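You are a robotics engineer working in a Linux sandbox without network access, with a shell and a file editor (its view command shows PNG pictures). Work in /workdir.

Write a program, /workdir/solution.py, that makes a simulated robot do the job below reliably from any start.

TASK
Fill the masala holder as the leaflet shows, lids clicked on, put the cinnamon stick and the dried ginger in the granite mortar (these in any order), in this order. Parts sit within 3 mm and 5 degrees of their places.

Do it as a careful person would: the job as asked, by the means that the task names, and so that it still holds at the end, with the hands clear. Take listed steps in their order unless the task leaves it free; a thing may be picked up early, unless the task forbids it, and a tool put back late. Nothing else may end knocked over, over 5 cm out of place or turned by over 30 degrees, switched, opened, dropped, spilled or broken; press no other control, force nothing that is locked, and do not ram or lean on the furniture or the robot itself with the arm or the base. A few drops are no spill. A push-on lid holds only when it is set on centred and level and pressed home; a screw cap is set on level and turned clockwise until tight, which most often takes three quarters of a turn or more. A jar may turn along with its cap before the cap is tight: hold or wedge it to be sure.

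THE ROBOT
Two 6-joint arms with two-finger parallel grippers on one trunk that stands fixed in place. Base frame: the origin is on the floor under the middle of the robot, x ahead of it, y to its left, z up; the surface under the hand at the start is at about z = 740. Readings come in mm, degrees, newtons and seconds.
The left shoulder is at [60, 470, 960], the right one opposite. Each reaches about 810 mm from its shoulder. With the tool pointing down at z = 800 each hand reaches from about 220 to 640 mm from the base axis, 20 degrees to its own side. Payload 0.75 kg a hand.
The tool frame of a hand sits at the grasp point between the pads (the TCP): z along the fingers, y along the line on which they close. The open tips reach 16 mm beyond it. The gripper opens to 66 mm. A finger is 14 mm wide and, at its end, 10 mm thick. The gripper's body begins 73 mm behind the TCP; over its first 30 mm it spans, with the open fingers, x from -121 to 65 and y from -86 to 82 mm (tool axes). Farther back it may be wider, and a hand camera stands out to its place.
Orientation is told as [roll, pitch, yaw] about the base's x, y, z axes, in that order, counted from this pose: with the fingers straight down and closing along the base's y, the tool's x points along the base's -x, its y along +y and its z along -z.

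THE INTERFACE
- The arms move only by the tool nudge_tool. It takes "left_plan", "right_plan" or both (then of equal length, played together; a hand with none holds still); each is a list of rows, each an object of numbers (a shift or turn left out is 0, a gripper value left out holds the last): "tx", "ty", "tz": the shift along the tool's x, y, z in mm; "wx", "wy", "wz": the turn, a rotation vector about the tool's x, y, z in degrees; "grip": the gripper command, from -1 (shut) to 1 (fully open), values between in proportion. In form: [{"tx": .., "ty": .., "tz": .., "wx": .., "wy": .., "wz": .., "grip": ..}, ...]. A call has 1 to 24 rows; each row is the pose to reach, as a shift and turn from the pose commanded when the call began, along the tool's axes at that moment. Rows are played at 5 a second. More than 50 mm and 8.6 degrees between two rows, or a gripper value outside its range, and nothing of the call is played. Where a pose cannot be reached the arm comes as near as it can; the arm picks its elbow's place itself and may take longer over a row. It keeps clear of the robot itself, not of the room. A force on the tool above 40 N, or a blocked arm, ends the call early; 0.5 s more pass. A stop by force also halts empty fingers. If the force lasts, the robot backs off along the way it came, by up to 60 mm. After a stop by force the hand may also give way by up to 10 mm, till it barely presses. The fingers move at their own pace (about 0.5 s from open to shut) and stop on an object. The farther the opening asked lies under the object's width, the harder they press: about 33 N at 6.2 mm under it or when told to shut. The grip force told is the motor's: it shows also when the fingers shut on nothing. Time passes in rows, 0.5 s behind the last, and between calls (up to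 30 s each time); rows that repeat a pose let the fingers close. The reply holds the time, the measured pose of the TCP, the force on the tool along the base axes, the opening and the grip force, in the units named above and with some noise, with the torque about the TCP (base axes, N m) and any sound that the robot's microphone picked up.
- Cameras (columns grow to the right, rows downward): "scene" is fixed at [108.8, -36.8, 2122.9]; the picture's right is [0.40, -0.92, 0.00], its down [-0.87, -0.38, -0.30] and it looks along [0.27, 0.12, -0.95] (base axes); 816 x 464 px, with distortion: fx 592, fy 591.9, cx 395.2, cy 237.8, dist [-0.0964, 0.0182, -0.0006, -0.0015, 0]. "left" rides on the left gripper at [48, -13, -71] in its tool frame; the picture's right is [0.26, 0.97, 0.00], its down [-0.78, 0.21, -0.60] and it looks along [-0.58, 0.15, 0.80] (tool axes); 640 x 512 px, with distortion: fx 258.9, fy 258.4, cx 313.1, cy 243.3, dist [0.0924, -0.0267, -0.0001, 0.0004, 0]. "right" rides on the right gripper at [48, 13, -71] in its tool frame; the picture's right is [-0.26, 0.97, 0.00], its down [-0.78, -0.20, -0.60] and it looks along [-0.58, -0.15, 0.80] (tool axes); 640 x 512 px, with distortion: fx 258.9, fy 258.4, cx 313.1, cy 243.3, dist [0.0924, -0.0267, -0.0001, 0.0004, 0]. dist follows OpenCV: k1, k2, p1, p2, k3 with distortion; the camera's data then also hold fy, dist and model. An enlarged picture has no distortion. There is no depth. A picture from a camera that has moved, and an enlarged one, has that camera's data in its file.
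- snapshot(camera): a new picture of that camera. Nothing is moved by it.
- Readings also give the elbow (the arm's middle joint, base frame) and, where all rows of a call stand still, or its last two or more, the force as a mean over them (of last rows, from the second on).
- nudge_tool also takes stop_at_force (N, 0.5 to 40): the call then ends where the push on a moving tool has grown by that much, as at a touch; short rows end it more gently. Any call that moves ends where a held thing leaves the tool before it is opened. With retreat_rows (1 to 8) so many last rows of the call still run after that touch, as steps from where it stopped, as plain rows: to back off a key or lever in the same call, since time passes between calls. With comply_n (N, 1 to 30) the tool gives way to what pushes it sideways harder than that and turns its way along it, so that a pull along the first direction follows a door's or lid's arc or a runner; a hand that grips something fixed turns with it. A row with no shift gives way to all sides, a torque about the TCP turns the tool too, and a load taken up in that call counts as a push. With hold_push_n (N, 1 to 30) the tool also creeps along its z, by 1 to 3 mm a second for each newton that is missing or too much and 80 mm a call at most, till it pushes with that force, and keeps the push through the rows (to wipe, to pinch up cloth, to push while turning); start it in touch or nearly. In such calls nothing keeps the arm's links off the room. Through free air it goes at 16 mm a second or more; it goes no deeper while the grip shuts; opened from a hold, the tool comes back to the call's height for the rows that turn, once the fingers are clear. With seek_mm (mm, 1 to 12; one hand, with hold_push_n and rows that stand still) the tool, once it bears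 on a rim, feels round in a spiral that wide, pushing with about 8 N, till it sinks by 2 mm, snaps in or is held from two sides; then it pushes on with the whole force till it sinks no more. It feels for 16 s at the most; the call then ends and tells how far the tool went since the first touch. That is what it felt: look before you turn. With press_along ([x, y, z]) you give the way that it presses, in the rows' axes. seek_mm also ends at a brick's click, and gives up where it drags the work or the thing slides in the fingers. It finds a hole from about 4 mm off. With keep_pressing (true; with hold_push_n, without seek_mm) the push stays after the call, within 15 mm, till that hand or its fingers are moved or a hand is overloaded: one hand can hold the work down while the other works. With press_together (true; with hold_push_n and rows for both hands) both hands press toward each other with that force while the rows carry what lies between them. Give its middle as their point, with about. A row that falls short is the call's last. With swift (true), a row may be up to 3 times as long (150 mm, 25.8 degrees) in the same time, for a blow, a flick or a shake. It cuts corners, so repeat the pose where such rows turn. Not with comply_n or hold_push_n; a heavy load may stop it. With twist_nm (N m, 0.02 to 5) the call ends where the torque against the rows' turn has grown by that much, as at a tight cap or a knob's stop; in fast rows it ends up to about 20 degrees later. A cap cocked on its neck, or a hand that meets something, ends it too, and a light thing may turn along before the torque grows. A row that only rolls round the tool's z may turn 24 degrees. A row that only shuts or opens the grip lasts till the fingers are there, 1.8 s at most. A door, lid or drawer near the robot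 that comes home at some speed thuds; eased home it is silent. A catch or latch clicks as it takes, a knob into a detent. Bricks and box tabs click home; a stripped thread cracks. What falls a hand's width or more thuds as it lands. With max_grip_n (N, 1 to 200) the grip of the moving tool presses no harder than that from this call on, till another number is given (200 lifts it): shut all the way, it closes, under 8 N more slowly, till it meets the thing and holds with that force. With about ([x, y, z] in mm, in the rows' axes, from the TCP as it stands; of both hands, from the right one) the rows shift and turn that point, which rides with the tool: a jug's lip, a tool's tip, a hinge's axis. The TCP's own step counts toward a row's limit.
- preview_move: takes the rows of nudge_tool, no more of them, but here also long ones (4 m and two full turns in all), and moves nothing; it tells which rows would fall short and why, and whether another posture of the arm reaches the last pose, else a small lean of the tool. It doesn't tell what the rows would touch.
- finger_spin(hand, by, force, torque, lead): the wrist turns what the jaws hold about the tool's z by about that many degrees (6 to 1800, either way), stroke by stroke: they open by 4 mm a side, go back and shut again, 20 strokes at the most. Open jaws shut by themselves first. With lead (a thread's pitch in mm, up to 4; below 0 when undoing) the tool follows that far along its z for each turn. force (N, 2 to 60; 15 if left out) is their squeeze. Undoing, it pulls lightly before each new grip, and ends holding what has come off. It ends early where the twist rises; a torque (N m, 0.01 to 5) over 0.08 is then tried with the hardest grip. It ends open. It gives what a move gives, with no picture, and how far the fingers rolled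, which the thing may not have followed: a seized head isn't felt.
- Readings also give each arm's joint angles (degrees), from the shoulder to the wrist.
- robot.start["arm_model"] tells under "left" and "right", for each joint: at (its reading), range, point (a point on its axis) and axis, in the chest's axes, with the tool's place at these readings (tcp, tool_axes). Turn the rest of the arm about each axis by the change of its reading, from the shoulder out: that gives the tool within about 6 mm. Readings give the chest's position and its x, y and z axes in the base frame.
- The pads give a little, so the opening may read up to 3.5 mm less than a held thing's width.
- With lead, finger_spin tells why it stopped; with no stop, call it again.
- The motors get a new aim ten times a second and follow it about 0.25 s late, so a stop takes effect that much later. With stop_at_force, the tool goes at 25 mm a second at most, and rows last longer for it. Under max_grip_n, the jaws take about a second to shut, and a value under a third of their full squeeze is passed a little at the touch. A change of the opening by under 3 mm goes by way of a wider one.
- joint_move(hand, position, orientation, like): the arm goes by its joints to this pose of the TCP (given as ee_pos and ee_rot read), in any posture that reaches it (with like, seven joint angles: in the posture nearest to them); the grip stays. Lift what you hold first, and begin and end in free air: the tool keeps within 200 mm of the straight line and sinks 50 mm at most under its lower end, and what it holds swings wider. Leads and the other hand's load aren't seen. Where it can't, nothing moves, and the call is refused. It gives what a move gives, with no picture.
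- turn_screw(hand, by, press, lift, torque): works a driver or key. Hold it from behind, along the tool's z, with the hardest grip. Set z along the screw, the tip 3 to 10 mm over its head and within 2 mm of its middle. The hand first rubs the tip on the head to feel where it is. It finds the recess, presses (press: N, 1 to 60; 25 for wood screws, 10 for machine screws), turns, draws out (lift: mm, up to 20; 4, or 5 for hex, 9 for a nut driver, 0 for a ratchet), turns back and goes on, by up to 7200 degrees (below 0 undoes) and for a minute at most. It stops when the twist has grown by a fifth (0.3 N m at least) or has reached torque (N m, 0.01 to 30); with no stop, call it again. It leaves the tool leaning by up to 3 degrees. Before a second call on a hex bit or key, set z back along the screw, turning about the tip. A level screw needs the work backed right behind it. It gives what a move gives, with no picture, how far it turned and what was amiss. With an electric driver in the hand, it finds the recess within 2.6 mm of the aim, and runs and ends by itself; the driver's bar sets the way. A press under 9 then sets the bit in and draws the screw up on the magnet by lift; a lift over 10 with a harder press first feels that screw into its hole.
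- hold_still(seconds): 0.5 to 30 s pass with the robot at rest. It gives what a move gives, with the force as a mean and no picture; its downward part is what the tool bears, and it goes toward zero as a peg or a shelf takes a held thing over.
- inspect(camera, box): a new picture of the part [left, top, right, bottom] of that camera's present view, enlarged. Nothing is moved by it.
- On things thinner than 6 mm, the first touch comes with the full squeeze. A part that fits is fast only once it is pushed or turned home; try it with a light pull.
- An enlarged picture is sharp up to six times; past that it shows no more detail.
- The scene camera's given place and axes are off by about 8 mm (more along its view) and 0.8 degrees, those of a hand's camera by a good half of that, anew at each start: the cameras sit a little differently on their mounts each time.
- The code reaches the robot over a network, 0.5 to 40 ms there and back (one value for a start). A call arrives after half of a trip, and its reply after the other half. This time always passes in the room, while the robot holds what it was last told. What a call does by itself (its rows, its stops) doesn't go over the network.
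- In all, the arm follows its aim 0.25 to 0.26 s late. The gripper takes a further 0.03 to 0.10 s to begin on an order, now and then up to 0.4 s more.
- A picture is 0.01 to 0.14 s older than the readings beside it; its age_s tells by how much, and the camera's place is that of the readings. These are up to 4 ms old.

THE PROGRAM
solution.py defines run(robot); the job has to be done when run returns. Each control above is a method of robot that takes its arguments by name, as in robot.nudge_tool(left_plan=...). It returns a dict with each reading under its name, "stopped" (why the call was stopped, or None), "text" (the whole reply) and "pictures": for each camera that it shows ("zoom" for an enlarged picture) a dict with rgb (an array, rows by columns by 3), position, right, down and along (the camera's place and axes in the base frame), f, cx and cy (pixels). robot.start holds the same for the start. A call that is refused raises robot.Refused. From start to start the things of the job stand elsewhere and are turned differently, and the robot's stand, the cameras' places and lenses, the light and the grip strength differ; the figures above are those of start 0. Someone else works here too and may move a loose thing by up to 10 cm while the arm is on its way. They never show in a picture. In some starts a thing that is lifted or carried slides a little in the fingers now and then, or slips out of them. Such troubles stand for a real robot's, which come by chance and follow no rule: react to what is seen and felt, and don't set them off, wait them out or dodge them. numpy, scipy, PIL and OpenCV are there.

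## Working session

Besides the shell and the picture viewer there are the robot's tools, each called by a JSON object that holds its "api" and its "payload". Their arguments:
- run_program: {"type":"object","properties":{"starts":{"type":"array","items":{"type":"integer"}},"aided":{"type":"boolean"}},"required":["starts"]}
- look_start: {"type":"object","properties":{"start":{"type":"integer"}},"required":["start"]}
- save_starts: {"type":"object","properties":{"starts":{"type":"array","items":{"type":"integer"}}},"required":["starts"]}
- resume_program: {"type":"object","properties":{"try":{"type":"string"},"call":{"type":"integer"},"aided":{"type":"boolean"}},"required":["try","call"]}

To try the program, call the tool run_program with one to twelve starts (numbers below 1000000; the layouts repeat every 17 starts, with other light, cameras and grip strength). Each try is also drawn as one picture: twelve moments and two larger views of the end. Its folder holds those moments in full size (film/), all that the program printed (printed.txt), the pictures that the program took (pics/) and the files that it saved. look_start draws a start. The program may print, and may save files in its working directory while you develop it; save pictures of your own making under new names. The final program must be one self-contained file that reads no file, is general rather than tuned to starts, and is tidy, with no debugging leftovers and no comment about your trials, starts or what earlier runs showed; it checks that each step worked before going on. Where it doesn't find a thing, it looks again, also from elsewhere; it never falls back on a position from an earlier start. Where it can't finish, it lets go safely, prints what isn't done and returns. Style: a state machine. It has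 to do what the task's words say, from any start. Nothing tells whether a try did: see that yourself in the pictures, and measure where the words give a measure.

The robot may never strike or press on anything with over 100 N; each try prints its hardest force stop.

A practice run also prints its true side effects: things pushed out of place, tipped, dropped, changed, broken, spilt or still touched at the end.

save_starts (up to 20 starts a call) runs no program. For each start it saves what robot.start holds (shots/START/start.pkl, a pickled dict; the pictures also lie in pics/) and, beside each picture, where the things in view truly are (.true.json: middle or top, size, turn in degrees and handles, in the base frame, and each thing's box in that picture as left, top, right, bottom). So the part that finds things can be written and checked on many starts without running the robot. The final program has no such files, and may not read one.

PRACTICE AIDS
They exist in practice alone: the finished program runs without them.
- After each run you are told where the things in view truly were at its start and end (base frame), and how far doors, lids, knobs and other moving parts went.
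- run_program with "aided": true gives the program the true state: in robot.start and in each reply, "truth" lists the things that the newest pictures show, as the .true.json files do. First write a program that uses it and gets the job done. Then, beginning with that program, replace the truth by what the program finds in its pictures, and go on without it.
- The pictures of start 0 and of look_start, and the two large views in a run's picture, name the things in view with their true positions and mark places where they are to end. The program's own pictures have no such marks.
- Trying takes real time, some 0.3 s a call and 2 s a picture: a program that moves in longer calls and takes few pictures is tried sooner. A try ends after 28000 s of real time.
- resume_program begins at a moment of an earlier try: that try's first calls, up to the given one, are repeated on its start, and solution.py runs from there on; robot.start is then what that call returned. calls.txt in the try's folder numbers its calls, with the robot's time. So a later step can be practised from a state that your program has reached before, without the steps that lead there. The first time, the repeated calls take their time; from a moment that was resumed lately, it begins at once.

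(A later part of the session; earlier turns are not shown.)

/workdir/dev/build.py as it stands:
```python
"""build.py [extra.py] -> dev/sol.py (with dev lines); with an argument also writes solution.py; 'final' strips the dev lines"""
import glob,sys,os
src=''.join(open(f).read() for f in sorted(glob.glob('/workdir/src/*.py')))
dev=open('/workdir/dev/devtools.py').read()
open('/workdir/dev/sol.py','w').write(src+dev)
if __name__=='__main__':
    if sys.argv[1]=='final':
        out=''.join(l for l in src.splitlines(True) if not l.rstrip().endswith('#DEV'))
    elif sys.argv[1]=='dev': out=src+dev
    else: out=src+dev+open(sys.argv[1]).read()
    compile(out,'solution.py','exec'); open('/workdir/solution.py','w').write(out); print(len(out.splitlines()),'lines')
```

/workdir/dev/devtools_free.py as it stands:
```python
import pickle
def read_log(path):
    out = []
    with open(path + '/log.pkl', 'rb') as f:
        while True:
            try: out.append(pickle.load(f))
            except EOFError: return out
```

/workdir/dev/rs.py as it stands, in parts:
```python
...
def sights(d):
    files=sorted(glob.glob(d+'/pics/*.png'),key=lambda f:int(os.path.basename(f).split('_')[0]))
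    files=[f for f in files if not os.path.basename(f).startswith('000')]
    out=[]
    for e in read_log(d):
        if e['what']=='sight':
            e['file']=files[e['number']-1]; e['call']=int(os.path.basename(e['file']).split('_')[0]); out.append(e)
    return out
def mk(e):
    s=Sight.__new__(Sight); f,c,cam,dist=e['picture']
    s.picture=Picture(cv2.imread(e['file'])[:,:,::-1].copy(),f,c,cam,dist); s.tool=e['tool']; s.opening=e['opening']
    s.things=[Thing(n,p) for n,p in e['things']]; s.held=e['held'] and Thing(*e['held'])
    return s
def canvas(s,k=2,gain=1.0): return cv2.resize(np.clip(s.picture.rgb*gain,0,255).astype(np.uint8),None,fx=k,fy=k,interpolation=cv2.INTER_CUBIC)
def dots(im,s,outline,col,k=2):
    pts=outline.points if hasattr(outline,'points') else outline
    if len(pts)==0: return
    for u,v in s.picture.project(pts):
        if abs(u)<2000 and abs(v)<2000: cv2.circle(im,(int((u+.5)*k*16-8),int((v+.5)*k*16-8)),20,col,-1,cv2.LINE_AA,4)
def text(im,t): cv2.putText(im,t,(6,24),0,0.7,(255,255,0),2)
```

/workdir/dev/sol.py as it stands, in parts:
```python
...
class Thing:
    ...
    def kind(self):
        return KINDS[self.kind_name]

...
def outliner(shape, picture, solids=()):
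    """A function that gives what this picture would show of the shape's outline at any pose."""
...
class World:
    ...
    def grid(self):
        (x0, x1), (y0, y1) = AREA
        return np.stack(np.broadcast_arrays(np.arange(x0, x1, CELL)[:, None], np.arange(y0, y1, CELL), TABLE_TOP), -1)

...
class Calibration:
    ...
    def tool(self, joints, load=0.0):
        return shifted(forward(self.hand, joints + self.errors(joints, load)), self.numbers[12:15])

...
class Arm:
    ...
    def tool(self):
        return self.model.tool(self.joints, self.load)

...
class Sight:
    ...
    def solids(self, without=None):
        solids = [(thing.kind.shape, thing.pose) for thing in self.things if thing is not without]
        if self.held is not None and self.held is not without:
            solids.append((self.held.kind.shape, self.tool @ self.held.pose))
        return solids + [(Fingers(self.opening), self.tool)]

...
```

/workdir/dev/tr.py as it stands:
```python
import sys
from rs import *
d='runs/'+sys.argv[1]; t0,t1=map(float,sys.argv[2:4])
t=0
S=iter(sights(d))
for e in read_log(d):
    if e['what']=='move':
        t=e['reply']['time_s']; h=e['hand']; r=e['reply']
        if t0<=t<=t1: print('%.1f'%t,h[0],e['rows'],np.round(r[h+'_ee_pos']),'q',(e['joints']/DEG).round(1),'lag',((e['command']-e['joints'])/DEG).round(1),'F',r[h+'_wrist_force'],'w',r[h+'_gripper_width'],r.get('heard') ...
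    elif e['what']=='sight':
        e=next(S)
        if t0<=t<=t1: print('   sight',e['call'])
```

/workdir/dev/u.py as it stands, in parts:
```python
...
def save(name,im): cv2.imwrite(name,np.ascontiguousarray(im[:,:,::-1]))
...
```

```bash
cd /workdir; cat > dev/o.sh <<'E'
#!/bin/bash
# o.sh run t0 t1 [width]
awk -v a=${2:-0} -v b=${3:-99999} '/^ *[0-9]+\.[0-9] [a-z_]+$/ {t=$1; if ($2=="approach"||$2=="recover"||$2=="search"||$2=="draw_holder"||$2=="press_from_above") if (t>=a&&t<=b) print; next} t>=a&&t<=b {print}' runs/$1/out.txt | cut -c1-${4:-170} | sed 's/  */ /g'
E
dev/o.sh 016_start3 100 9999 210 | grep -v "width [0-9.]* [0-9]" | awk '/feel/{n++; if(n>3) next} !/feel/{n=0} {print}' | head -130
```

```text
 34 holder [492.63 15.96] -90.9 mor(467,-336,746/0) pep(362,387,746/0) clo(370,235,746/0) tea(353,156,746/0) car(330,70,746/0) lid(723,261,740/0) lid(677,87,744/7) lid(560,254,746/0) lid(521,443,745/9) pes(
 lid left to None tilt 52 effort 18.0
 129.2 approach
 found [-1.91 0.01 1.13] lean 10.0 (7.4) yaw -0.3 support 0.91 71
 found [ 1.05 -0.76 -0.81] lean 9.0 (10.0) yaw 0.0 support 1.00 78
 at [ 0.75 0.16 -0.26] dz -0.3 q2 67.0 q5 23.0
 in hand [-0.48 -0.2 4.03 -1.27 5.55 0.14] support 0.33 25 width 49.7
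 down [ 0.85 -0.25 2.83] [-8.5, 2.4, 8.9]
 47 holder [492.63 15.95] -90.9 mor(467,-336,746/0) pep(362,387,746/0) clo(370,235,746/0) tea(353,156,746/0) car(330,70,746/0) lid(723,261,740/0) lid(502,363,746/0) lid(560,254,746/0) lid(521,443,745/9) pes
 pepper left to pepper tin in its well tilt 39 effort 6.2
 178.9 approach
 found [ 5.36 -0.85 3.73] lean 0.3 (0.0) yaw -0.0 support 0.82 125
 found [0.35 0.08 0.16] lean 0.5 (0.3) yaw -0.0 support 0.86 134
 at [-0.37 0.33 0.1 ] dz 0.2 q2 28.9 q5 59.4
 STOP time_s: 198.1 | left_ee_pos: [445.3, 334.2, 802.1] | left_ee_rot: [-3.0, -35.8, -99.7] | left_wrist_force: [3.8, -0.1, -2.2] | left_moment: [-0.02, -0.06, 0.09] | left_gripper_width: 0.0 | left_finger_
SETBACK Stopped('stopped in row 15 (left hand): the held thing left the tool; the commanded pose is now the measured one')
 198.1 recover
 59 holder [492.62 15.96] -90.9 mor(467,-336,746/0) pep(424,385,746/0) clo(371,235,746/0) tea(353,156,746/0) car(330,71,746/0) lid(723,261,740/0) lid(502,363,746/0) lid(560,254,746/0) lid(521,443,745/9) pes
 pepper left to pepper tin in its well tilt 39 effort 6.2
 208.7 approach
 found [ 5.01 -1.41 3.6 ] lean 0.3 (0.0) yaw -0.0 support 0.76 118
 found [0.19 0.07 0.2 ] lean 0.3 (0.3) yaw -0.0 support 0.80 126
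 at [ 0.74 -0.64 -0.72] dz 0.1 q2 32.7 q5 58.4
 in hand [-7.06 0.21 -0.89 0.56 4.99 -0.06] support 0.23 36 width 42.5
 holder [ 2.72 -1.15 0.54 -0.22 0.07 -0.49] support 0.77 99
 trimmed [-0.9 -1.5 23.8] 0.7 [1.0, -1.3, 5.8] []
 entered [ 2.8 -4.7 20.9] 1.4 [1.0, -0.6, 8.2] []
 feel [0. 0.] [-0.1 -0.8 17.5] 1.6 [1.6, -0.8, 6.3] []
 feel [0. 0.] [-3.1 4.5 3.3] 2.8 [-2.1, 2.3, 3.5] []
 down [0.6 0.2 2.9] 0.2 [-0.3, -0.9, 5.6] []
 check [ 5.88 -5.76 -1.05] lean 6.2 yaw 46.0 support 0.14 21 holder 0.86 96 []
 shows pepper tin in its well clove 0.00 [1.68 1.33]
 not shown pepper tin in its well False 0
 74 holder [492.34 12.67] -91.3 mor(467,-336,746/0) clo(371,235,746/0) tea(353,156,746/0) car(330,70,746/0) lid(723,261,740/0) lid(502,363,746/0) lid(521,443,745/9) lid(566,249,746/0) pes(560,-266,746/0) sc
 256.1 search
 cardamom left to cardamom tin in its well tilt 24 effort 2.7
 282.9 approach
 found [ 0.3 -0.59 1.6 ] lean 0.5 (0.0) yaw -0.0 support 0.77 129
 found [-0.2 0.29 1.15] lean 0.7 (0.5) yaw -0.0 support 0.76 129
 at [ 1.02 -0.25 0.89] dz -1.2 q2 33.7 q5 32.6
 in hand [-0.16 -1.05 0.23 0.41 0.83 -0.01] support 0.71 103 width 42.8
 holder [ 0.6 0.1 1.65 -0.17 -0.06 -0.19] support 0.72 106
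 trimmed [ 0.3 -0.2 11.4] 0.6 [1.1, -2.5, 0.5] []
 entered [-1.8 1.5 2.7] 1.0 [-2.4, 2.9, 1.9] []
 down [ 0.8 -0.1 -0.4] 0.2 [-3.5, 3.4, 2.0] []
 check [ 1.46 0.9 -0.7 ] lean 1.0 yaw 51.2 support 0.63 107 holder 0.71 121 []
 95 holder [491.83 13.02] -91.2 mor(467,-336,746/0) clo(370,235,746/0) tea(353,156,746/0) lid(723,261,740/0) lid(502,363,746/0) lid(521,443,745/9) lid(566,248,746/0) pes(560,-266,746/0) sco(319,-285,746/0) 
 tea right to tea tin in its well tilt 35 effort 6.2
 322.3 approach
 found [-2.53 -0.54 -1.03] lean 0.5 (0.0) yaw 0.0 support 0.77 126
 found [-0.28 -0.13 -0.09] lean 0.6 (0.5) yaw 0.0 support 0.85 144
 at [-2.1 -0.71 -2.08] dz 2.9 q2 63.4 q5 35.9
 narrow 0.35 wide 0.46 [-0.69 -0.49 -0.23 -0.09 0.72 -0.02]
 in hand [ 0.71 2.1 -0.74 1.06 4.07 -0.07] support 0.54 83 width 43.0
 holder [-6.69 7.38 -0.35 -0.01 -0.07 -0.17] support 0.12 34
 holder [10.86 19.89 -1.16 0.2 -0.05 -1.99] support 0.23 66
SETBACK Setback('the holder is not where it was')
 344.4 recover
 in hand [-0.59 -0.22 0.08 0.07 0.11 -0.01] support 0.54 83 width 43.0
 down [-0.11 -0.57 -0.59] [-3.1, -5.9, 3.9]
 111 holder [520.66 -3.73] -89.5 mor(467,-336,746/0) clo(370,235,746/0) tea(351,153,746/0) lid(723,261,740/0) lid(502,363,746/0) lid(521,443,745/9) lid(566,248,746/0) pes(560,-266,746/0) sco(319,-285,746/0)
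 tea right to tea tin in its well tilt 35 effort 4.0
 363.0 approach
 found [-2.42 -0.79 -1.19] lean 0.4 (0.0) yaw 0.0 support 0.80 133
 found [-0.01 0.14 0.37] lean 0.6 (0.4) yaw 0.0 support 0.82 138
 at [ 1.76 -0.14 1.6 ] dz -2.3 q2 62.5 q5 33.7
 in hand [-0.2 1.8 0.25 0.05 0.35 0. ] support 0.73 106 width 42.9
 holder [ 0.39 5.6 0.96 -0.24 0.1 1.53] support 0.93 252
 trimmed [ 0.1 -0.7 17.1] 0.8 [-3.4, -2.7, -0.5] []
 entered [ 0.6 -0.7 6.7] 0.7 [-0.8, 0.0, 0.0] []
 down [ 1.3 0. -0.5] 0.3 [0.8, 0.3, 1.4] []
 check [-0.15 0.76 -1.5 ] lean 0.5 yaw 132.8 support 0.72 116 holder 0.94 206 []
 126 holder [526.04 -5.83] -88.2 mor(467,-336,746/0) clo(370,235,746/0) lid(723,261,740/0) lid(502,363,746/0) lid(521,443,745/9) lid(566,248,746/0) pes(560,-266,746/0) sco(319,-285,746/0) cin(382,312,746/0)
 clove left to clove tin in its well tilt 16 effort 2.2
 401.8 approach
 found [ 1.92 -1.74 3.57] lean 0.3 (0.0) yaw -0.0 support 0.72 122
 found [-0.01 0.05 0.19] lean 0.4 (0.3) yaw -0.0 support 0.74 125
 at [0.68 0.67 0.5 ] dz -0.7 q2 22.6 q5 27.5
 in hand [ 0.73 -0.89 0.45 0.64 0.02 -0. ] support 0.69 100 width 42.6
 holder [ 1.33 -0.2 2.38 -0.01 0.07 -0.11] support 0.98 114
 trimmed [ 1.1 0. 10.4] 0.4 [2.7, -2.1, 0.6] []
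 entered [0.3 1. 2.7] 0.4 [1.8, -1.2, 1.2] []
 down [ 0.2 0.5 -0.9] 0.2 [1.7, -0.6, 9.9] []
 check [-0.5 -3.61 -1.1 ] lean 3.7 yaw 54.4 support 0.70 118 holder 0.98 126 []
 141 holder [526.06 -5.82] -88.2 mor(467,-336,746/0) lid(723,261,740/0) lid(502,363,746/0) lid(521,443,745/9) lid(566,249,746/0) pes(560,-266,746/0) sco(319,-285,746/0) cin(382,312,746/0) gin(306,274,746/0)
SETBACK Setback('no way is seen to get the pepper tin in its well')
 437.5 recover
 151 holder [526.06 -5.82] -88.2 mor(467,-336,746/0) lid(723,261,740/0) lid(502,363,746/0) lid(521,443,745/9) lid(566,248,746/0) pes(560,-266,746/0) sco(319,-285,746/0) cin(382,312,746/0) gin(306,274,746/0)
 437.5 search
SETBACK Setback('no way is seen to get the pepper tin in its well')
 465.9 recover
 167 holder [526.06 -5.82] -88.2 mor(467,-336,746/0) lid(723,261,740/0) lid(502,363,746/0) lid(521,443,745/9) lid(566,249,746/0) pes(560,-266,746/0) sco(319,-285,746/0) cin(382,312,746/0) gin(306,274,746/0)
 473.2 search
SETBACK Setback('no way is seen to get the pepper tin in its well')
 500.4 recover
 183 holder [526.06 -5.82] -88.2 mor(467,-336,746/0) lid(723,261,740/0) lid(502,363,746/0) lid(521,443,745/9) lid(566,248,746/0) pes(560,-266,746/0) sco(319,-285,746/0) cin(382,312,746/0) gin(306,274,746/0)
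 508.1 search
SETBACK Setback('no way is seen to get the pepper tin in its well')
 535.8 recover
 199 holder [526.06 -5.83] -88.2 mor(467,-336,746/0) lid(723,261,740/0) lid(502,363,746/0) lid(566,248,746/0) lid(521,443,745/9) pes(560,-266,746/0) sco(319,-285,746/0) cin(383,312,746/0) gin(306,274,746/0)
 543.7 search
SETBACK Setback('no way is seen to get the pepper tin in its well')
 571.2 recover
 215 holder [526.06 -5.82] -88.2 mor(467,-336,746/0) lid(723,261,740/0) lid(502,363,746/0) lid(521,443,745/9) lid(566,248,746/0) pes(560,-266,746/0) sco(319,-285,746/0) cin(382,312,746/0) gin(306,274,746/0)
 579.0 search
SETBACK Setback('no way is seen to get the pepper tin in its well')
 607.2 recover
 231 holder [526.06 -5.82] -88.2 mor(467,-336,746/0) lid(723,261,740/0) lid(502,363,746/0) lid(521,443,745/9) lid(566,248,746/0) pes(560,-266,746/0) sco(319,-285,746/0) cin(382,312,746/0) gin(306,274,746/0)
 614.9 search
SETBACK Setback('no way is seen to get the pepper tin in its well')
 642.5 recover
 247 holder [526.06 -5.82] -88.2 mor(467,-336,746/0) lid(723,261,740/0) lid(502,363,746/0) lid(521,443,745/9) lid(566,248,746/0) pes(560,-266,746/0) sco(319,-285,746/0) cin(382,312,746/0) gin(306,274,746/0)
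 650.2 search
SETBACK Setback('no way is seen to get the pepper tin in its well')
 677.8 recover
 263 holder [526.06 -5.82] -88.2 mor(467,-336,746/0) lid(723,261,740/0) lid(502,363,746/0) lid(521,443,745/9) lid(566,249,746/0) pes(560,-266,746/0) sco(319,-285,746/0) cin(382,312,746/0) gin(306,274,746/0)
```

```bash
cd /workdir; ./py dev/tr.py 016_start3 190 236 | cut -c1-200; cat > dev/sh.py <<'E'
"""sh.py run ncols scale call.. : overlay of what the program believed"""
import sys
from rs import *
d='runs/'+sys.argv[1]; S={e['call']:e for e in sights(d)}
ims=[]
for c in sys.argv[4:]:
    c=int(c)
    if c in S:
        s=mk(S[c]); im=canvas(s,2,1.2)
        if s.held: dots(im,s,outliner(s.held.kind.shape,s.picture,s.solids(s.held)[-1:])(s.tool@s.held.pose),(255,0,0))
        for t in s.things: dots(im,s,outliner(t.kind.shape,s.picture,s.solids(t))(t.pose),(0,255,0))
    else:
        im=cv2.imread(glob.glob(f'{d}/pics/{c:03d}_*.png')[0])[:,:,::-1]; im=cv2.resize(im,(1280,int(1280*im.shape[0]/im.shape[1])))
    text(im,str(c)); k=float(sys.argv[3])/2
    ims.append(cv2.resize(im[:800],None,fx=k,fy=k,interpolation=cv2.INTER_AREA))
save('/tmp/m.png',grid(ims,int(sys.argv[2])))
E
```

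```text
190.4 l 6 [349. 386. 828.] q [  3.5  20.3 120.9 -34.1  65.3 140.3] lag [ 0.3 -0.2  0.1  0.   0.1  0.1] F [1.1, 0.4, 1.9] w 63.8  
   sight 120
191.5 l 2 [353. 386. 820.] q [  3.4  22.  120.1 -34.3  64.5 140.6] lag [-0.3 -0.  -0.9  0.1  0.  -0.2] F [-3.2, 0.4, 0.6] w 63.8  
   sight 122
193.4 l 7 [353. 384. 779.] q [  3.2  28.9 119.8 -36.2  59.4 145.1] lag [-0.2 -0.2 -0.7 -0.1 -0.2 -0.1] F [-2.7, -0.2, 1.7] w 63.8  
194.6 l 2 [354. 385. 779.] q [  3.2  28.9 119.7 -36.2  59.3 145.1] lag [-0.2 -0.2 -0.6 -0.1 -0.1 -0.1] F [-2.1, -0.5, 2.5] w 42.9  
198.1 l 24 [445. 334. 802.] q [ -3.1  32.2 104.5 -41.8  59.5 124.6] lag [-18.9   8.5 -20.3  -4.5 -22.3 -42.2] F [3.8, -0.1, -2.2] w 0.0  stopped in row 15 (left hand): the held thing left the tool; th
199.0 l 2 [444. 336. 807.] q [ -2.7  31.4 104.9 -41.8  60.  125. ] lag [-0.4 -0.5 -0.7  0.  -0.6 -0.4] F [-0.3, 0.2, -1.9] w 0.0  
200.2 l 2 [445. 336. 808.] q [ -2.7  31.2 104.8 -41.8  60.  125. ] lag [-0.4 -0.3 -0.7 -0.  -0.6 -0.3] F [0.9, 1.1, -1.9] w 12.2  
201.7 l 5 [450. 340. 855.] q [ -2.2  25.  104.1 -39.8  63.9 121.2] lag [-0.5 -0.5 -0.7 -0.1 -0.3 -0.3] F [-0.5, -0.5, -3.0] w 12.2  
207.8 l 24 [  73.  142. 1084.] q [-86.8  -8.9  95.6  -1.4  88.8   4.3] lag [-0.4 -1.6 -1.1  0.2  0.4 -0.3] F [1.3, -0.3, -2.1] w 12.2  
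208.7 l 2 [  61.  147. 1092.] q [-89.9 -10.   95.2  -0.   89.8   0.3] lag [-0.3 -1.7 -1.   0.1  0.2 -0.4] F [0.3, 0.1, -2.5] w 12.2  
218.2 l 24 [401. 346. 848.] q [ -3.   22.2 110.6 -35.4  66.2 120.4] lag [ 0.1 -0.3  0.3 -0.2 -0.4 -0. ] F [0.6, -0.2, 0.6] w 64.1  
219.5 l 4 [411. 386. 826.] q [  4.4  25.3 111.8 -38.3  63.8 130.4] lag [ 0.3 -0.4  0.5 -0.5 -0.2  0.6] F [0.6, 0.9, 1.1] w 64.1  
   sight 146
220.5 l 2 [416. 384. 819.] q [  4.1  26.8 110.8 -38.7  63.1 130.8] lag [-0.3 -0.3 -0.5 -0.3 -0.3  0.4] F [-3.4, 0.5, 0.5] w 64.1  
   sight 148
222.5 l 7 [414. 384. 778.] q [  4.1  32.7 111.1 -40.7  58.4 135.4] lag [-0.  -0.2  0.1 -0.5 -0.1  0.4] F [1.0, 0.6, 1.3] w 64.1  
223.6 l 2 [414. 383. 777.] q [  4.1  32.9 111.2 -41.2  58.4 136.1] lag [-0.  -0.4  0.  -0.1 -0.  -0.2] F [0.6, 0.2, 1.8] w 42.5  
229.0 l 24 [568. 162. 811.] q [-24.1  42.9  81.2 -42.8  33.2  72.1] lag [-0.9 -0.  -1.3  0.5 -0.3 -1.3] F [-3.9, 5.1, 1.5] w 42.5  
234.1 l 23 [557. -28. 816.] q [-45.6  60.3  46.3   3.4  34.3  -3.1] lag [-0.4 -0.6 -0.9  1.   0.2 -1.1] F [-6.1, 5.9, 1.5] w 42.5  
   sight 154
   sight 155
235.7 l 4 [558. -31. 812.] q [-45.8  61.4  45.2   3.9  34.   -3.4] lag [-0.4 -0.  -0.9  0.1 -0.  -0.2] F [-5.0, 7.0, 4.2] w 42.5  
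```

```bash
cd /workdir; ./py dev/sh.py 016_start3 2 1.4 148 154 155 163; ls runs/016_start3/pics | sed -n '/^15[0-9]/,/^17[0-9]/p' | grep png | tr '\n' ' '
```

```text
154_left.png 155_left.png Traceback (most recent call last):
  File "/workdir/dev/sh.py", line 13, in <module>
    im=cv2.imread(glob.glob(f'{d}/pics/{c:03d}_*.png')[0])[:,:,::-1]; im=cv2.resize(im,(1280,int(1280*im.shape[0]/im.shape[1])))
                  ~~~~~~~~~~~~~~~~~~~~~~~~~~~~~~~~~~~~^^^
IndexError: list index out of range
```

View /tmp/m.png

```text
The path /tmp/m.png does not exist. Please provide a valid path.
```

```bash
cd /workdir; ls runs/016_start3/pics | grep "png" | grep -v zoom | sed -n 22,34p | tr '\n' ' '; ./py dev/sh.py 016_start3 2 1.4 148 154 165 178 2>&1 | tail -1; ls /tmp/m.png
```

```text
122_left.png 146_left.png 148_left.png 154_left.png 155_left.png 172_left.png 187_left.png 189_left.png 191_left.png 195_right.png 197_right.png 199_right.png 203_left.png IndexError: list index out of rangels: cannot access '/tmp/m.png': No such file or directory
```

```bash
cd /workdir; ./py dev/sh.py 016_start3 2 1.4 148 154 172 187
```

```text
(no output)
```

View /tmp/m.png

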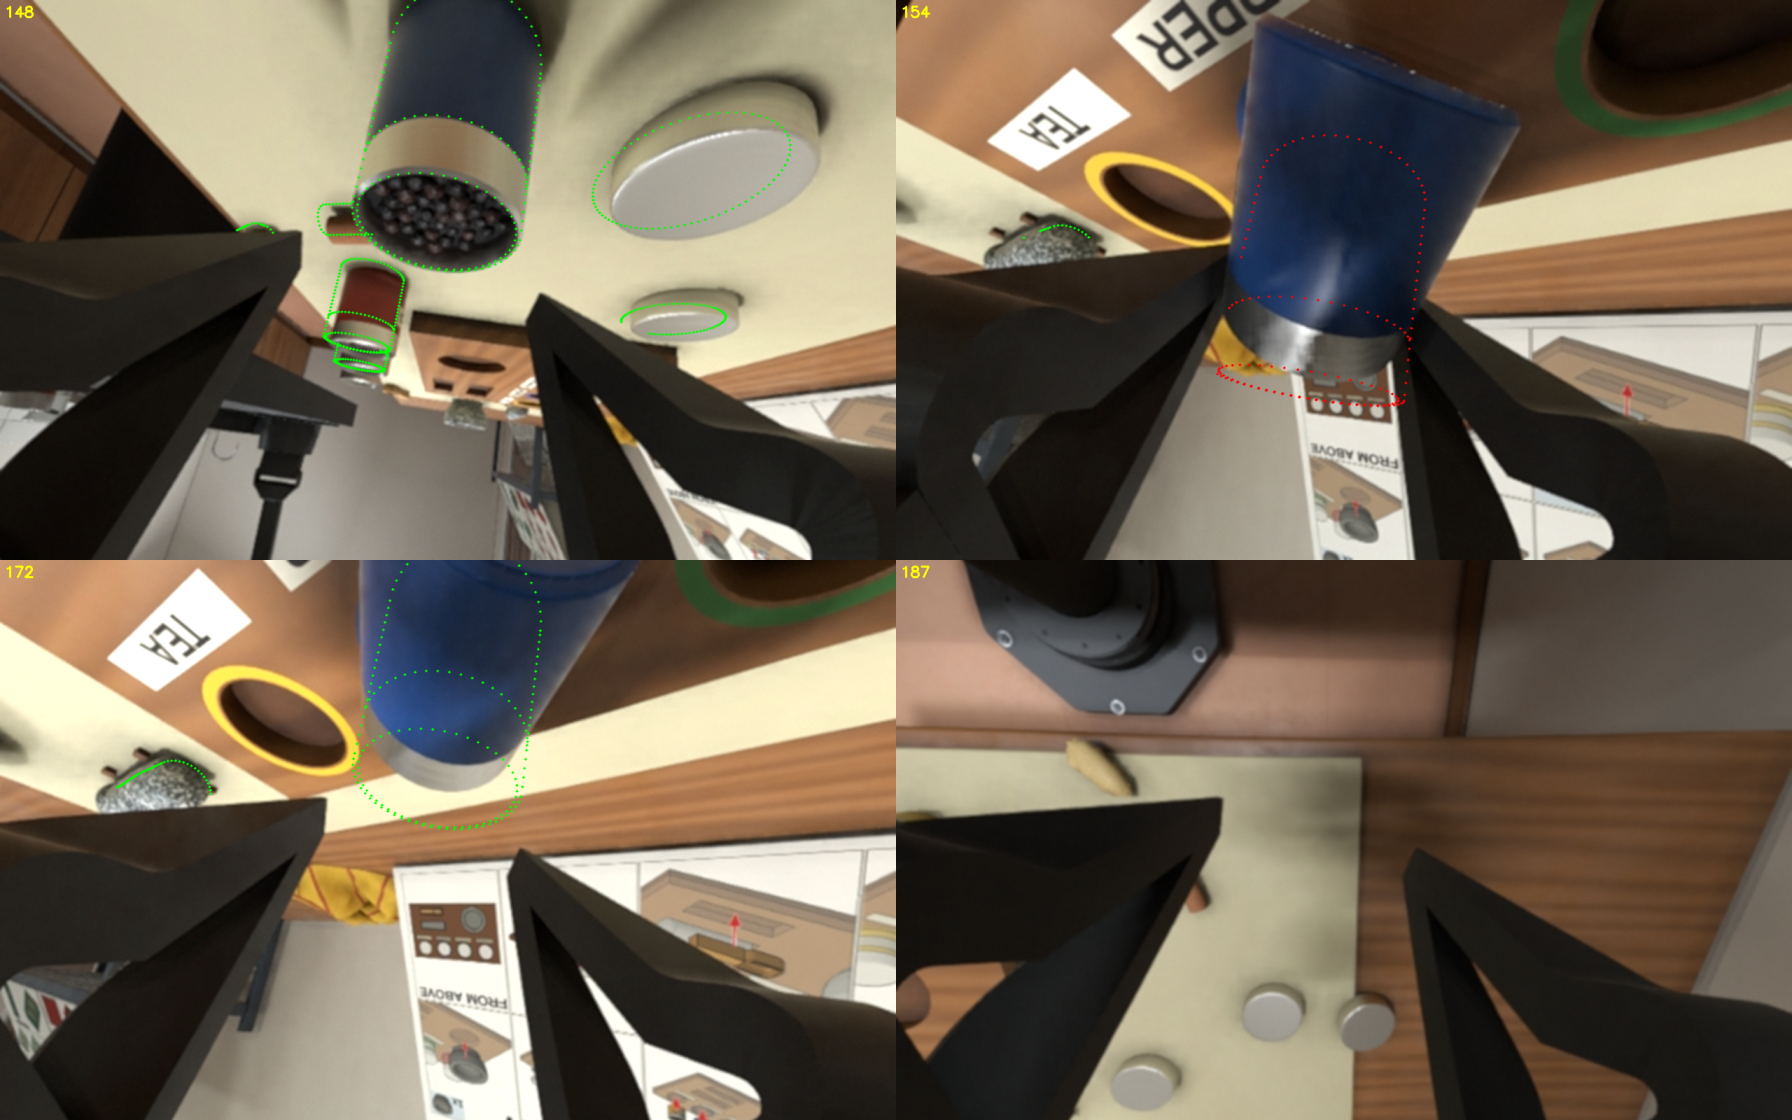

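```bash
cd /workdir; dev/o.sh 016_start11 100 1130 150 | grep -v "width [0-9.]* [0-9]\|press \|^ *[0-9.]* approach" | awk '/feel/{n++; if(n>1) next} !/feel/{n=0} {print}' | awk '/^ [0-9]+ holder/ {print substr($0,1,36); next} {print}' | awk '/to lid on/{skip=1} /mortar|pestle/{skip=0} !skip || /SETB|check/ {print}' | head -150
```

```text
 34 holder [486.44 -0.34] -90.8 mor(
 lid left to None tilt 42 effort 14.8
 found [ 0.03 0.6 -1.5 ] lean 0.1 (0.0) yaw -0.0 support 0.86 67
 found [-0.37 -1.24 0.11] lean 0.2 (0.1) yaw 0.0 support 0.82 64
 at [-1.01 -0.92 0.25] dz 0.5 q2 66.6 q5 25.1
 in hand [ 1.03 -1.15 -0. -1.22 -0.33 -0.01] support 0.84 60 width 50.0
 down [-2.3 -1.43 1.37] [0.3, 0.3, 2.6]
 47 holder [486.44 -0.34] -90.8 mor(
 ginger right to None tilt 35 effort 9.3
 found [2.32 1.36 0.35] lean 0.0 (0.0) yaw -0.4 support 0.68 36
 found [ 1.21 0.81 -0.1 ] lean 0.0 (0.0) yaw 1.0 support 0.67 39
 at [-1. -0.19 0.38] dz 0.3 q2 65.5 q5 35.4
 in hand [ 0.43 -1.05 -6.22 0.02 0.31 -0.07] support 0.10 2 width 15.0
 down [-1.28 1.48 0.45] [-2.1, -3.2, 1.2]
 60 holder [486.44 -0.34] -90.8 mor(
 pepper left to pepper tin in its well tilt 39 effort 6.4
 found [ 2.45 -0.27 0.12] lean 0.4 (0.0) yaw 0.0 support 0.73 116
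 found [-0.1 -0.73 0.19] lean 0.6 (0.4) yaw 0.0 support 0.75 127
 at [0.69 0.26 0.03] dz -0.5 q2 48.9 q5 63.0
 in hand [ 0.34 -1.65 0.71 -0.61 0.37 0. ] support 0.75 112 width 42.7
 holder [-0.32 -1.23 -0.88 -0.34 0.1 -0.14] support 0.89 129
 trimmed [ 0.5 0. 15.4] 0.5 [0.5, -0.5, 1.4] []
 entered [-2. 1.1 0.2] 1.0 [-4.0, 3.9, 1.1] []
 down [0.2 0.1 0. ] 0.5 [-0.6, 0.6, 0.5] []
 check [-0.13 -0.18 -0.7 ] lean 1.1 yaw 44.5 support 0.75 123 holder 0.84 109 []
 75 holder [485.45 0.59] -90.7 mor(3
 cardamom left to cardamom tin in its well tilt 24 effort 3.3
 found [-4.16 7.07 0.71] lean 0.0 (0.0) yaw -0.0 support 0.08 12
SETBACK Setback('the cardamom tin is not where it was')
 258.4 recover
 86 holder [485.45 0.59] -90.7 mor(3
 cardamom left to cardamom tin in its well tilt 24 effort 3.9
 found [ 4.42 -0.3 1.75] lean 0.1 (0.0) yaw -0.0 support 0.78 132
 found [ 0.06 -0.88 0.27] lean 0.1 (0.1) yaw -0.0 support 0.75 127
 at [ 0.54 -0.23 0.72] dz -0.9 q2 18.6 q5 24.7
 in hand [-0.09 -1.56 -0.22 -0.57 0.82 0. ] support 0.69 105 width 42.9
 holder [ 0.46 -1.08 -0.04 -0.37 0.11 -0.04] support 0.95 187
 trimmed [ 0.3 -0.1 17.1] 0.7 [3.1, -2.9, -0.4] []
 entered [-0. 0.2 4.1] 0.9 [-1.4, 0.6, 0.2] []
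 down [ 1.3 0.1 -0.3] 0.1 [-5.4, 4.8, 3.2] []
 check [ 1.85 1.38 -1.96] lean 1.2 yaw 49.5 support 0.62 104 holder 0.95 189 []
 101 holder [485.47 0.57] -90.7 mor(
 tea left to None tilt 30 effort 7.9
 found [ 1.27 -1.97 -0.78] lean 0.1 (0.0) yaw -0.0 support 0.76 128
 found [-1.34 0.11 -0.74] lean 0.6 (0.1) yaw -0.0 support 0.77 131
 at [-0.2 -0.84 -0.03] dz 0.1 q2 60.4 q5 38.5
 in hand [-0.28 -1.08 -0.68 -0.34 0.95 0. ] support 0.67 101 width 42.4
 down [ 0.18 -0.69 -0.24] [-0.2, -1.1, 9.2]
 114 holder [485.47 0.58] -90.7 mor(
 tea right to tea tin in its well tilt 8 effort 1.8
 found [ 3.02 0.88 -0. ] lean 0.4 (0.0) yaw -0.0 support 0.74 123
 found [-0.7 0.13 0.36] lean 0.7 (0.4) yaw 0.0 support 0.72 121
 at [-0.38 0.76 -0.93] dz 1.0 q2 43.0 q5 54.8
 in hand [ 1.42 1.15 0.85 -1.13 -0.05 0. ] support 0.56 78 width 42.9
 holder [-2.32 0.47 3.16 -0.03 0.02 0.1 ] support 0.95 119
 trimmed [ 0.3 -0.2 12.2] 0.3 [2.3, 1.5, -0.3] []
 entered [ 0.5 -0.6 8.1] 0.4 [-1.3, -0.7, 1.9] []
 down [ 0.5 -1.2 -1.2] 0.2 [-4.2, -4.4, 0.3] []
 check [ 0.33 0.09 -1.97] lean 1.2 yaw 126.2 support 0.79 132 holder 0.97 132 []
 129 holder [485.39 0.59] -90.8 mor(
 clove left to clove tin in its well tilt 8 effort 1.2
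 found [ 1.46 -1.04 1.38] lean 0.4 (0.0) yaw -0.0 support 0.75 126
 found [ 0.2 -0.66 -0.07] lean 0.6 (0.4) yaw -0.0 support 0.76 127
 at [-0.61 1.3 0.1 ] dz -0.0 q2 25.9 q5 31.5
 in hand [-0.22 -0.24 -0.05 1.03 0.25 -0.01] support 0.72 108 width 43.2
 holder [ 1.35 -0.41 0.6 -0.02 0.21 0.06] support 0.99 141
 trimmed [ 0.2 -0.3 12.1] 0.4 [-3.3, 2.3, 0.4] []
 entered [0. 0.6 1.6] 0.3 [0.7, -1.5, 0.6] []
 down [ 1.2 -0.2 -1.2] 0.3 [-4.5, 4.5, 2.0] []
 check [ 1.9 0.06 -1.58] lean 1.0 yaw 55.3 support 0.78 131 holder 0.99 153 []
 144 holder [485.42 0.58] -90.8 mor(
 check [ 0.94 -1.82 0.19] lean 1.1 yaw 131.8 support 0.97 76 holder 0.99 169 ['snap']
 check [-1.01 -1.84 0.28] lean 1.0 yaw 49.6 support 0.95 74 holder 0.97 176 ['snap']
 check [ 0.76 -1.39 -0.71] lean 1.1 yaw 126.3 support 0.92 72 holder 0.95 141 ['snap']
 check [-0.61 -2.07 0.54] lean 1.3 yaw 55.6 support 0.94 73 holder 0.99 176 ['snap']
 mortar right to mortar in its recess tilt 24 effort 3.4
 found [ 2.99 -0.23 3.01] lean 0.3 (0.0) yaw -0.0 support 0.69 74
 found [-0.3 0.29 0.07] lean 0.5 (0.3) yaw -0.0 support 0.66 67
 at [ 0.16 0.06 -1.25] dz 1.1 q2 21.9 q5 42.0
 in hand [-1.14 0.06 2.79 -0.42 -0.97 0.13] support 0.48 33 width 12.2
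 holder [ 0.75 -1.78 -1.23 -0.08 -0. 0.26] support 0.92 108
 trimmed [ 0.5 -0.6 8.5] 0.8 [0.8, -0.9, -5.3] []
 entered [-0.4 -0.8 4.6] 1.0 [2.2, 1.4, -2.8] []
 down [ 0.2 -0.4 3.2] 0.2 [-2.6, -5.2, 13.1] []
 check [ 1.07 -2.79 2.37] lean 1.7 yaw 126.6 support 0.70 80 holder 0.97 147 []
 232 holder [486.13 0.29] -91.0 pes(
 pestle right to pestle in its slot tilt 8 effort 5.6
 found [2.93 2.89 0.19] lean 0.0 (0.0) yaw -0.2 support 0.71 95
 found [-0.18 0.83 0.7 ] lean 0.1 (0.0) yaw 0.4 support 0.62 83
 at [-0.46 1.08 0.25] dz -0.2 q2 48.3 q5 57.6
 in hand [ 2.07 -2.22 2.07 -0. -1.96 0.29] support 0.56 56 width 25.6
 holder [-0.62 -0.54 1.47 -0.32 -0.17 0.13] support 0.95 190
 trimmed [ 0.1 -0.3 10.8] 0.5 [0.3, 0.0, -0.9] []
 entered [ 1.4 -0.2 5.7] 0.1 [0.3, -1.7, 8.2] []
 feel [0. 0.] [ 1.4 -0. 5.7] 0.3 [-0.4, -1.4, 9.4] []
 down [3.6 0.8 5.5] 0.6 [-4.9, -5.7, 4.7] []
 in hand [ 0.81 -0.49 1.22 0. -0.38 -0.17] support 0.72 75 width 26.0
 holder [-1.34 0.94 1.44 -0.41 -0.21 0.26] support 0.96 196
 trimmed [-0.1 -0.4 14.9] 0.5 [-4.1, -3.5, -0.5] []
 entered [2. 0.9 6.7] 0.1 [-4.5, -3.5, 2.4] []
 feel [0. 0.] [1.1 0.5 7.2] 0.4 [-1.5, -1.4, 3.0] []
 in hand [-0.02 -0.02 -0.04 0. 0.13 0.09] support 0.72 72 width 26.0
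 holder [-2.17 1.22 1.53 -0.39 -0.23 0.19] support 0.97 199
 trimmed [ 0.9 -0.6 7.9] 0.3 [-2.6, -2.0, -0.5] []
 entered [ 0.5 -0.6 6.9] 0.3 [-4.9, -5.5, 5.7] []
 feel [0. 0.] [ 0.6 -0.5 6.8] 0.3 [-3.2, -6.4, 7.1] []
SETBACK Setback('the pestle does not go in')
 774.7 recover
 in hand [-1.38 -0.21 -2.57 0.02 0.82 1.23] support 0.57 57 width 26.0
 down [-0.2 1.27 -0.56] [1.7, -0.4, 4.8]
 shows lid on the pepper tin lid 0.94 [-6.59 -1.26]
 shows lid on the cardamom tin lid 0.93 [-7.48 -1.2 ]
 shows lid on the tea tin lid 0.86 [-6.4 -0.97]
 shows lid on the clove tin lid 0.78 [-6.77 -1.4 ]
 shows mortar in its recess mortar 0.00 [-2.35 -0.86]
 not shown lid on the cardamom tin True 0
 not shown mortar in its recess True 0
 251 holder [487.51 -0.33] -90.6 pes
 pestle right to pestle in its slot tilt 0 effort 7.7
 found [2.59 0.05 1.27] lean 0.0 (0.0) yaw 0.2 support 0.77 100
 found [0.1 0.43 0.37] lean 0.0 (0.0) yaw -0.5 support 0.75 97
 at [0.08 0.23 0.37] dz -0.4 q2 50.3 q5 62.1
 in hand [ 1.76 -2.49 2.27 -0.03 -1.71 1.27] support 0.60 56 width 25.7
 holder [-7.78 -0.27 0.92 -0.27 -0.22 0.01] support 0.93 198
 trimmed [-0.2 0. 13.6] 0.5 [-3.2, -3.1, -0.4] []
 entered [0.2 0.4 6.2] 0.5 [-6.7, -4.7, 6.7] []
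 feel [0. 0.] [0.3 0.4 6.2] 0.5 [-3.4, -3.0, 10.1] []
 in hand [ 0.11 -0.11 0.3 -0.01 -0.65 -0.25] support 0.76 70 width 25.7
 holder [-4.99 -3.24 2.66 0.13 0.31 -0.26] support 0.72 147
 trimmed [ 0. -0.3 12.3] 0.3 [5.3, 6.1, -2.1] []
 entered [0.4 0.9 6.2] 0.9 [1.6, 1.4, 7.5] []
 feel [0. 0.] [0.3 0.9 6.1] 0.9 [-0.3, 1.9, 6.1] []
 in hand [ 1.27 -0.14 1.35 0.01 -6.75 -0.89] support 0.64 64 width 25.4
 holder [-5.01 -1.65 2.98 0.16 0.32 0.62] support 0.73 148
 trimmed [-0. 0. 12.] 0.8 [4.8, 4.4, -3.5] []
 entered [-1. 0.8 7.4] 0.7 [-4.5, -3.3, 8.6] []
 feel [0. 0.] [-0.7 0.9 7.3] 0.7 [-6.9, -3.5, 16.2] []
SETBACK Setback('the pestle does not go in')
 923.7 recover
 in hand [-0.81 -0.15 -1.33 -0.05 -5.13 0.56] support 0.60 59 width 25.4
 down [ 0.48 -0.85 -1.2 ] [0.6, 0.4, 3.9]
 shows lid on the pepper tin lid 0.92 [-7.18 -0.85]
 shows lid on the cardamom tin lid 0.92 [-7.97 -0.92]
 shows lid on the tea tin lid 0.83 [-6.83 -0.57]
 shows lid on the clove tin lid 0.78 [-7.26 -1.23]
 shows mortar in its recess mortar 0.00 [-2.66 -0.8 ]
 not shown lid on the pepper tin True 0
 not shown lid on the cardamom tin True 0
 not shown lid on the clove tin True 0
 not shown mortar in its recess True 0
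```

```bash
cd /workdir; dev/o.sh 016_start11 1200 1420 170 | grep -v "width [0-9.]* [0-9]\|press \|^ *[0-9.]* approach\|found\| at \[" | awk '/feel/{n++; if(n>1) next} !/feel/{n=0} {print}' | head -60; for s in 8 1 10 13; do echo == $s; grep "shows\|not shown" runs/016_start$s/out.txt | sort | uniq -c | cut -c1-100| head -12; done
```

```text
1207.9 recover
 in hand [-1.1 -0.26 -1.05 -0.05 -5.71 0.47] support 0.51 51 width 25.5
 down [2.77 1.34 1.16] [5.0, 1.7, -0.2]
 308 holder [500.74 18.65] -87.9 pes(565,-279,746/0) sco(609,-292,746/0) cin(307,-3,746/0) gin(314,145,746/0)
SETBACK Setback('no way is seen to get the pestle in its slot')
1228.2 recover
 318 holder [500.74 18.65] -87.9 pes(563,-279,746/0) sco(609,-292,746/0) cin(307,-3,746/0) gin(314,145,746/0)
 pestle right to pestle in its slot tilt 8 effort 9.0
 in hand [ 0.64 -1.5 -0.39 0.05 2.57 1.44] support 0.65 61 width 25.8
 holder [-0.43 -0.8 1.1 -0.34 -0.16 0.17] support 0.93 187
 trimmed [-0.3 -0.4 8.4] 0.5 [3.0, 2.8, -0.6] []
 entered [-1.3 -1.1 3.3] 0.9 [-2.0, -2.5, 0.1] []
 down [-0.2 0.2 3.3] 0.4 [-5.5, -5.5, 11.2] []
 check [ 1.91 -2.76 4.62] lean 5.1 yaw -0.9 support 0.77 84 holder 0.88 245 []
 333 holder [500.77 18.65] -87.9 sco(609,-292,746/0) cin(307,-3,746/0) gin(314,145,746/0)
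 scoop right to scoop in its slot tilt 30 effort 11.7
 narrow 0.37 wide 0.40 [ 0.96 -0.18 1.4 -0.1 -1.6 -0.19]
 in hand [ 2.75 -2.85 1.39 -0.24 -0.31 0.35] support 0.67 51 width 24.7
 holder [-1.3 0.09 1.22 -0.12 0.01 0.29] support 0.87 92
 trimmed [-1.2 -0.3 15.6] 0.4 [-1.6, -2.2, 0.6] []
 entered [-0.6 -0. 7.5] 0.2 [-3.8, -4.4, 6.2] []
 feel [0. 0.] [-0.5 0.1 7.5] 0.2 [-3.8, -4.9, 6.4] []
 down [2.9 3.1 7.4] 0.9 [-6.2, -8.9, 13.2] []
 in hand [ 0.9 -0.21 1.34 -0.03 -1.76 -0.08] support 0.73 57 width 24.6
 holder [-3.53 2.43 1.26 -0.17 -0.05 0.42] support 0.81 91
 trimmed [-0.5 -0.5 15.1] 0.2 [-2.8, -2.0, 1.6] []
 entered [-0.3 -0.1 7.9] 0.3 [-4.1, -4.6, 6.8] []
 feel [0. 0.] [-0.3 -0.1 7.9] 0.3 [-4.1, -4.6, 6.8] []
 down [2.1 3.8 7.6] 1.2 [-8.4, -9.0, 13.0] []
 in hand [ 0.02 -0.03 0.06 -0.14 -0.23 -0.08] support 0.73 57 width 24.6
 holder [-7.48 6.47 1.56 -0.15 -0. 0.45] support 0.81 92
 trimmed [ 0.4 0.2 15.5] 0.3 [-1.5, -1.9, 0.6] []
 entered [ 2.3 1.9 12.9] 0.5 [-5.4, -5.7, 10.7] []
 feel [0. 0.] [ 1.3 1.2 12.9] 0.2 [-0.9, -1.7, 7.5] []
SETBACK Setback('the scoop does not go in')
1375.7 recover
 in hand [-2.96 0.6 -2.17 0.4 5.49 0.55] support 0.74 58 width 24.6
 down [2.91 0.06 0.74] [-6.2, -2.3, 3.6]
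 352 holder [506.12 28.63] -87.5 sco(615,-291,746/0) cin(307,-3,746/0) gin(314,145,746/0)
 scoop right to scoop in its slot tilt 8 effort 6.1
 in hand [ 1.59 -2.31 1.06 0.35 -0.86 0.48] support 0.77 56 width 25.0
 holder [-0.39 -0.82 0.61 -0.19 -0. 0.25] support 0.90 83
 trimmed [ 0.3 0.2 14.1] 0.3 [1.3, 1.7, 0.9] []
 entered [0.4 0. 7. ] 0.1 [1.0, 1.4, 0.9] []
 down [1.3 2.6 6.2] 0.6 [-5.3, -7.1, 11.1] []
== 8
      1       shows cinnamon in the mortar 357
      1       shows ginger in the mortar 400
      1       shows ginger in the mortar 632
      1       shows scoop in its slot scoop 0.00 [ 0.01 -0.45]
      1       shows scoop in its slot scoop 0.00 [ 0.04 -0.41]
      1       shows scoop in its slot scoop 0.00 [ 0.5 -0.4]
      3     not shown scoop in its slot True 0
== 1
      1       shows cinnamon in the mortar 563
      1       shows ginger in the mortar 626
      1       shows ginger in the mortar 640
== 10
      1       shows cinnamon in the mortar 176
      1       shows cinnamon in the mortar 441
      1       shows ginger in the mortar 668
      1       shows mortar in its recess mortar 0.00 [ 0.82 -0.42]
      1     not shown mortar in its recess False 0
== 13
      1       shows cinnamon in the mortar 431
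      1       shows cinnamon in the mortar 446
      1       shows ginger in the mortar 630
      1       shows lid on the cardamom tin lid 0.00 [-0.2   1.52]
      1       shows lid on the cardamom tin lid 0.00 [-0.21  1.49]
      1       shows lid on the cardamom tin lid 0.00 [-0.21  1.53]
      1       shows lid on the cardamom tin lid 0.00 [-0.21  1.57]
      4     not shown lid on the cardamom tin True 0
```

```bash
cd /workdir; grep -B4 -A3 SETB runs/016_start8/out.txt | cut -c1-230;  grep -B3 -A1 "no way" runs/016_start10/out.txt | cut -c1-200; grep -A3 "pulled" runs/016_start10/out.txt | cut -c1-200; grep -A4 "mortar.* to " runs/016_start10/out.txt | grep -v "^ *[0-9]"| cut -c1-200
```

```text
 404.9 approach
    found [ 0.12 -0.56  1.14] lean 0.1 (0.0) yaw -0.0 support 0.99 77
 414.7 grasp
    found [-2.07 -0.79 -0.29] lean 0.1 (0.1) yaw -0.0 support 0.02 1
SETBACK Setback('the lid is not where it was')
 416.4 recover
 420.2 survey
    138 holder [504.06 -40.87] -89.9 mor(472,-336,746/0) lid(597,300,746/0) lid(512,292,746/0) lid(488,192,746/0) pes(577,-323,746/0) sco(352,-224,746/0) cin(377,195,746/0) gin(361,-64,746/0)
 556.2 choose
 556.2 search
 583.0 choose
SETBACK Setback('no way is seen to get the mortar in its recess')
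 583.0 recover
--
 589.8 choose
 589.8 search
 616.6 choose
SETBACK Setback('no way is seen to get the mortar in its recess')
 616.6 recover
    pulled [-57.43 -26.62   3.73] [-62.5  -27.83   0.  ] [510.3  -30.35] 6.11000429242761
 169.8 survey
    74 holder [510.56 -29.43] 3.2 mor(332,-275,746/0) car(651,168,746/0) tea(708,348,740/0) clo(556,151,746/0) pep(461,260,746/0) lid(635,257,746/0) lid(451,415,746/0) lid(328,236,746/0) lid(389,331,7
 174.6 choose
    mortar right to mortar in its recess tilt 0 effort 0.3
    found [-0.65  1.79  2.28] lean 0.1 (0.0) yaw 0.0 support 0.65 72
    found [ 0.28  0.52 -0.47] lean 0.0 (0.1) yaw 0.0 support 0.60 61
--
    mortar right to mortar in its recess tilt 0 effort 0.4
    found [-5.78 -7.54 -3.73] lean 11.2 (0.0) yaw 0.2 support 0.64 77
    found [ 0.19  0.25 -0.41] lean 11.8 (11.2) yaw 0.1 support 0.65 71
```

```bash
cd /workdir; dev/o.sh 016_start11 1420 1490 170 | grep -v "width [0-9.]* [0-9]\|press \|^ *[0-9.]* approach\|found\| at \[" | awk '/feel/{n++; if(n>1) next} !/feel/{n=0} {print}' | head -30;  dev/o.sh 016_start10 515 560 170 | head -24
```

```text
 check [-2.51 1.25 -0.12] lean 1.1 yaw 0.8 support 0.78 71 holder 0.83 137 []
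 367 holder [506.82 29.55] -87.5 cin(307,-3,746/0) gin(314,145,746/0)
 cinnamon left to cinnamon in the mortar tilt 0 effort 2.3
 in hand [ 0.74 0.33 -1.18 0.01 -1.95 -0.37] support 0.80 31 width 13.2
 holder [1.03 0.4 0.64 0. 0. 0.11] support 1.00 46
 down [-0.34 0.2 -1.54] [1.0, -0.5, 2.1]
 shows cinnamon in the mortar 508
 381 holder [507.17 29.3 ] -87.5 gin(315,145,746/0)
 ginger left to ginger in the mortar tilt 0 effort 2.7
 in hand [-0.14 -0.74 -0.77 0.01 -0.3 -0.18] support 0.45 15 width 15.6
 holder [ 1.04 -0.14 0.38 -0.04 0.02 0.04] support 0.92 46
 down [ 0.37 0.82 -1.68] [-2.5, 3.2, 0.5]
 shows cinnamon in the mortar 36
 shows ginger in the mortar 613
 not shown cinnamon in the mortar True -1
 395 holder [507.19 29.28] -87.5 cin(792,-118,740/0)
 in hand [ 3.8 -2.49 -0.38 -0.62 -4.66 -0.03] support 0.57 36 width 11.3
 holder [-0.18 0.77 -1.39 -0.02 0.09 -0.33] support 1.00 39
 trimmed [ 1.1 1.3 12.3] 0.4 [-1.1, -1.5, -4.3] []
 entered [ 1.8 1.3 10. ] 0.4 [0.3, -0.8, 0.4] []
 feel [0. 0.] [0.2 0.4 9.5] 0.4 [0.8, 0.7, 0.6] []
 feel [0. 0.] [0.2 0.5 9.4] 0.5 [1.6, 0.7, 1.5] []
 feel [0.35 1.25] [-0. 0.4 9.4] 0.5 [-1.2, 0.0, -0.3] []
 feel [-0.91 0.93] [-0.1 0.5 9.4] 0.6 [-0.8, -1.4, 1.5] []
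 feel [-1.26 -0.33] [-0.5 0. 9.2] 0.8 [4.6, 2.4, 1.8] []
 feel [-0.35 -1.25] [-0.4 -0. 9.2] 0.8 [4.0, 2.8, 2.8] []
 feel [ 0.91 -0.93] [-0.8 -0.4 9.1] 0.7 [0.4, 1.7, 0.3] []
 feel [1.26 0.33] [-0.6 -0.3 8.9] 0.5 [-3.0, -2.2, 1.8] []
 feel [-2.23 1.34] [-0.5 -0.2 8.9] 0.6 [1.4, 0.6, 4.1] []
 feel [-2.27 -1.26] [-0.9 -0.4 9.1] 0.8 [1.8, 0.7, 0.9] []
 feel [-0.05 -2.6 ] [-0.8 -0.6 8.9] 0.7 [3.7, 3.4, 3.0] []
 feel [ 2.23 -1.34] [-0.7 -0.9 8.6] 0.6 [-3.1, 1.9, 1.4] []
 feel [2.27 1.26] [2.6 0.9 7.8] 0.6 [-1.0, 0.6, 1.7] []
 down [5.4 1. 4.4] 1.1 [4.4, 4.4, 8.4] []
 check [ 4.89 -2.42 0.83] lean 2.2 yaw 33.3 support 0.42 50 holder 0.94 159 []
 shows mortar in its recess mortar 0.00 [ 0.82 -0.42]
 not shown mortar in its recess False 0
 277 holder [508.47 -27.84] 3.4 pes(567,-272,746/0) sco(452,-347,746/0) cin(344,168,746/0) gin(418,-207,746/0)
 556.2 search
```

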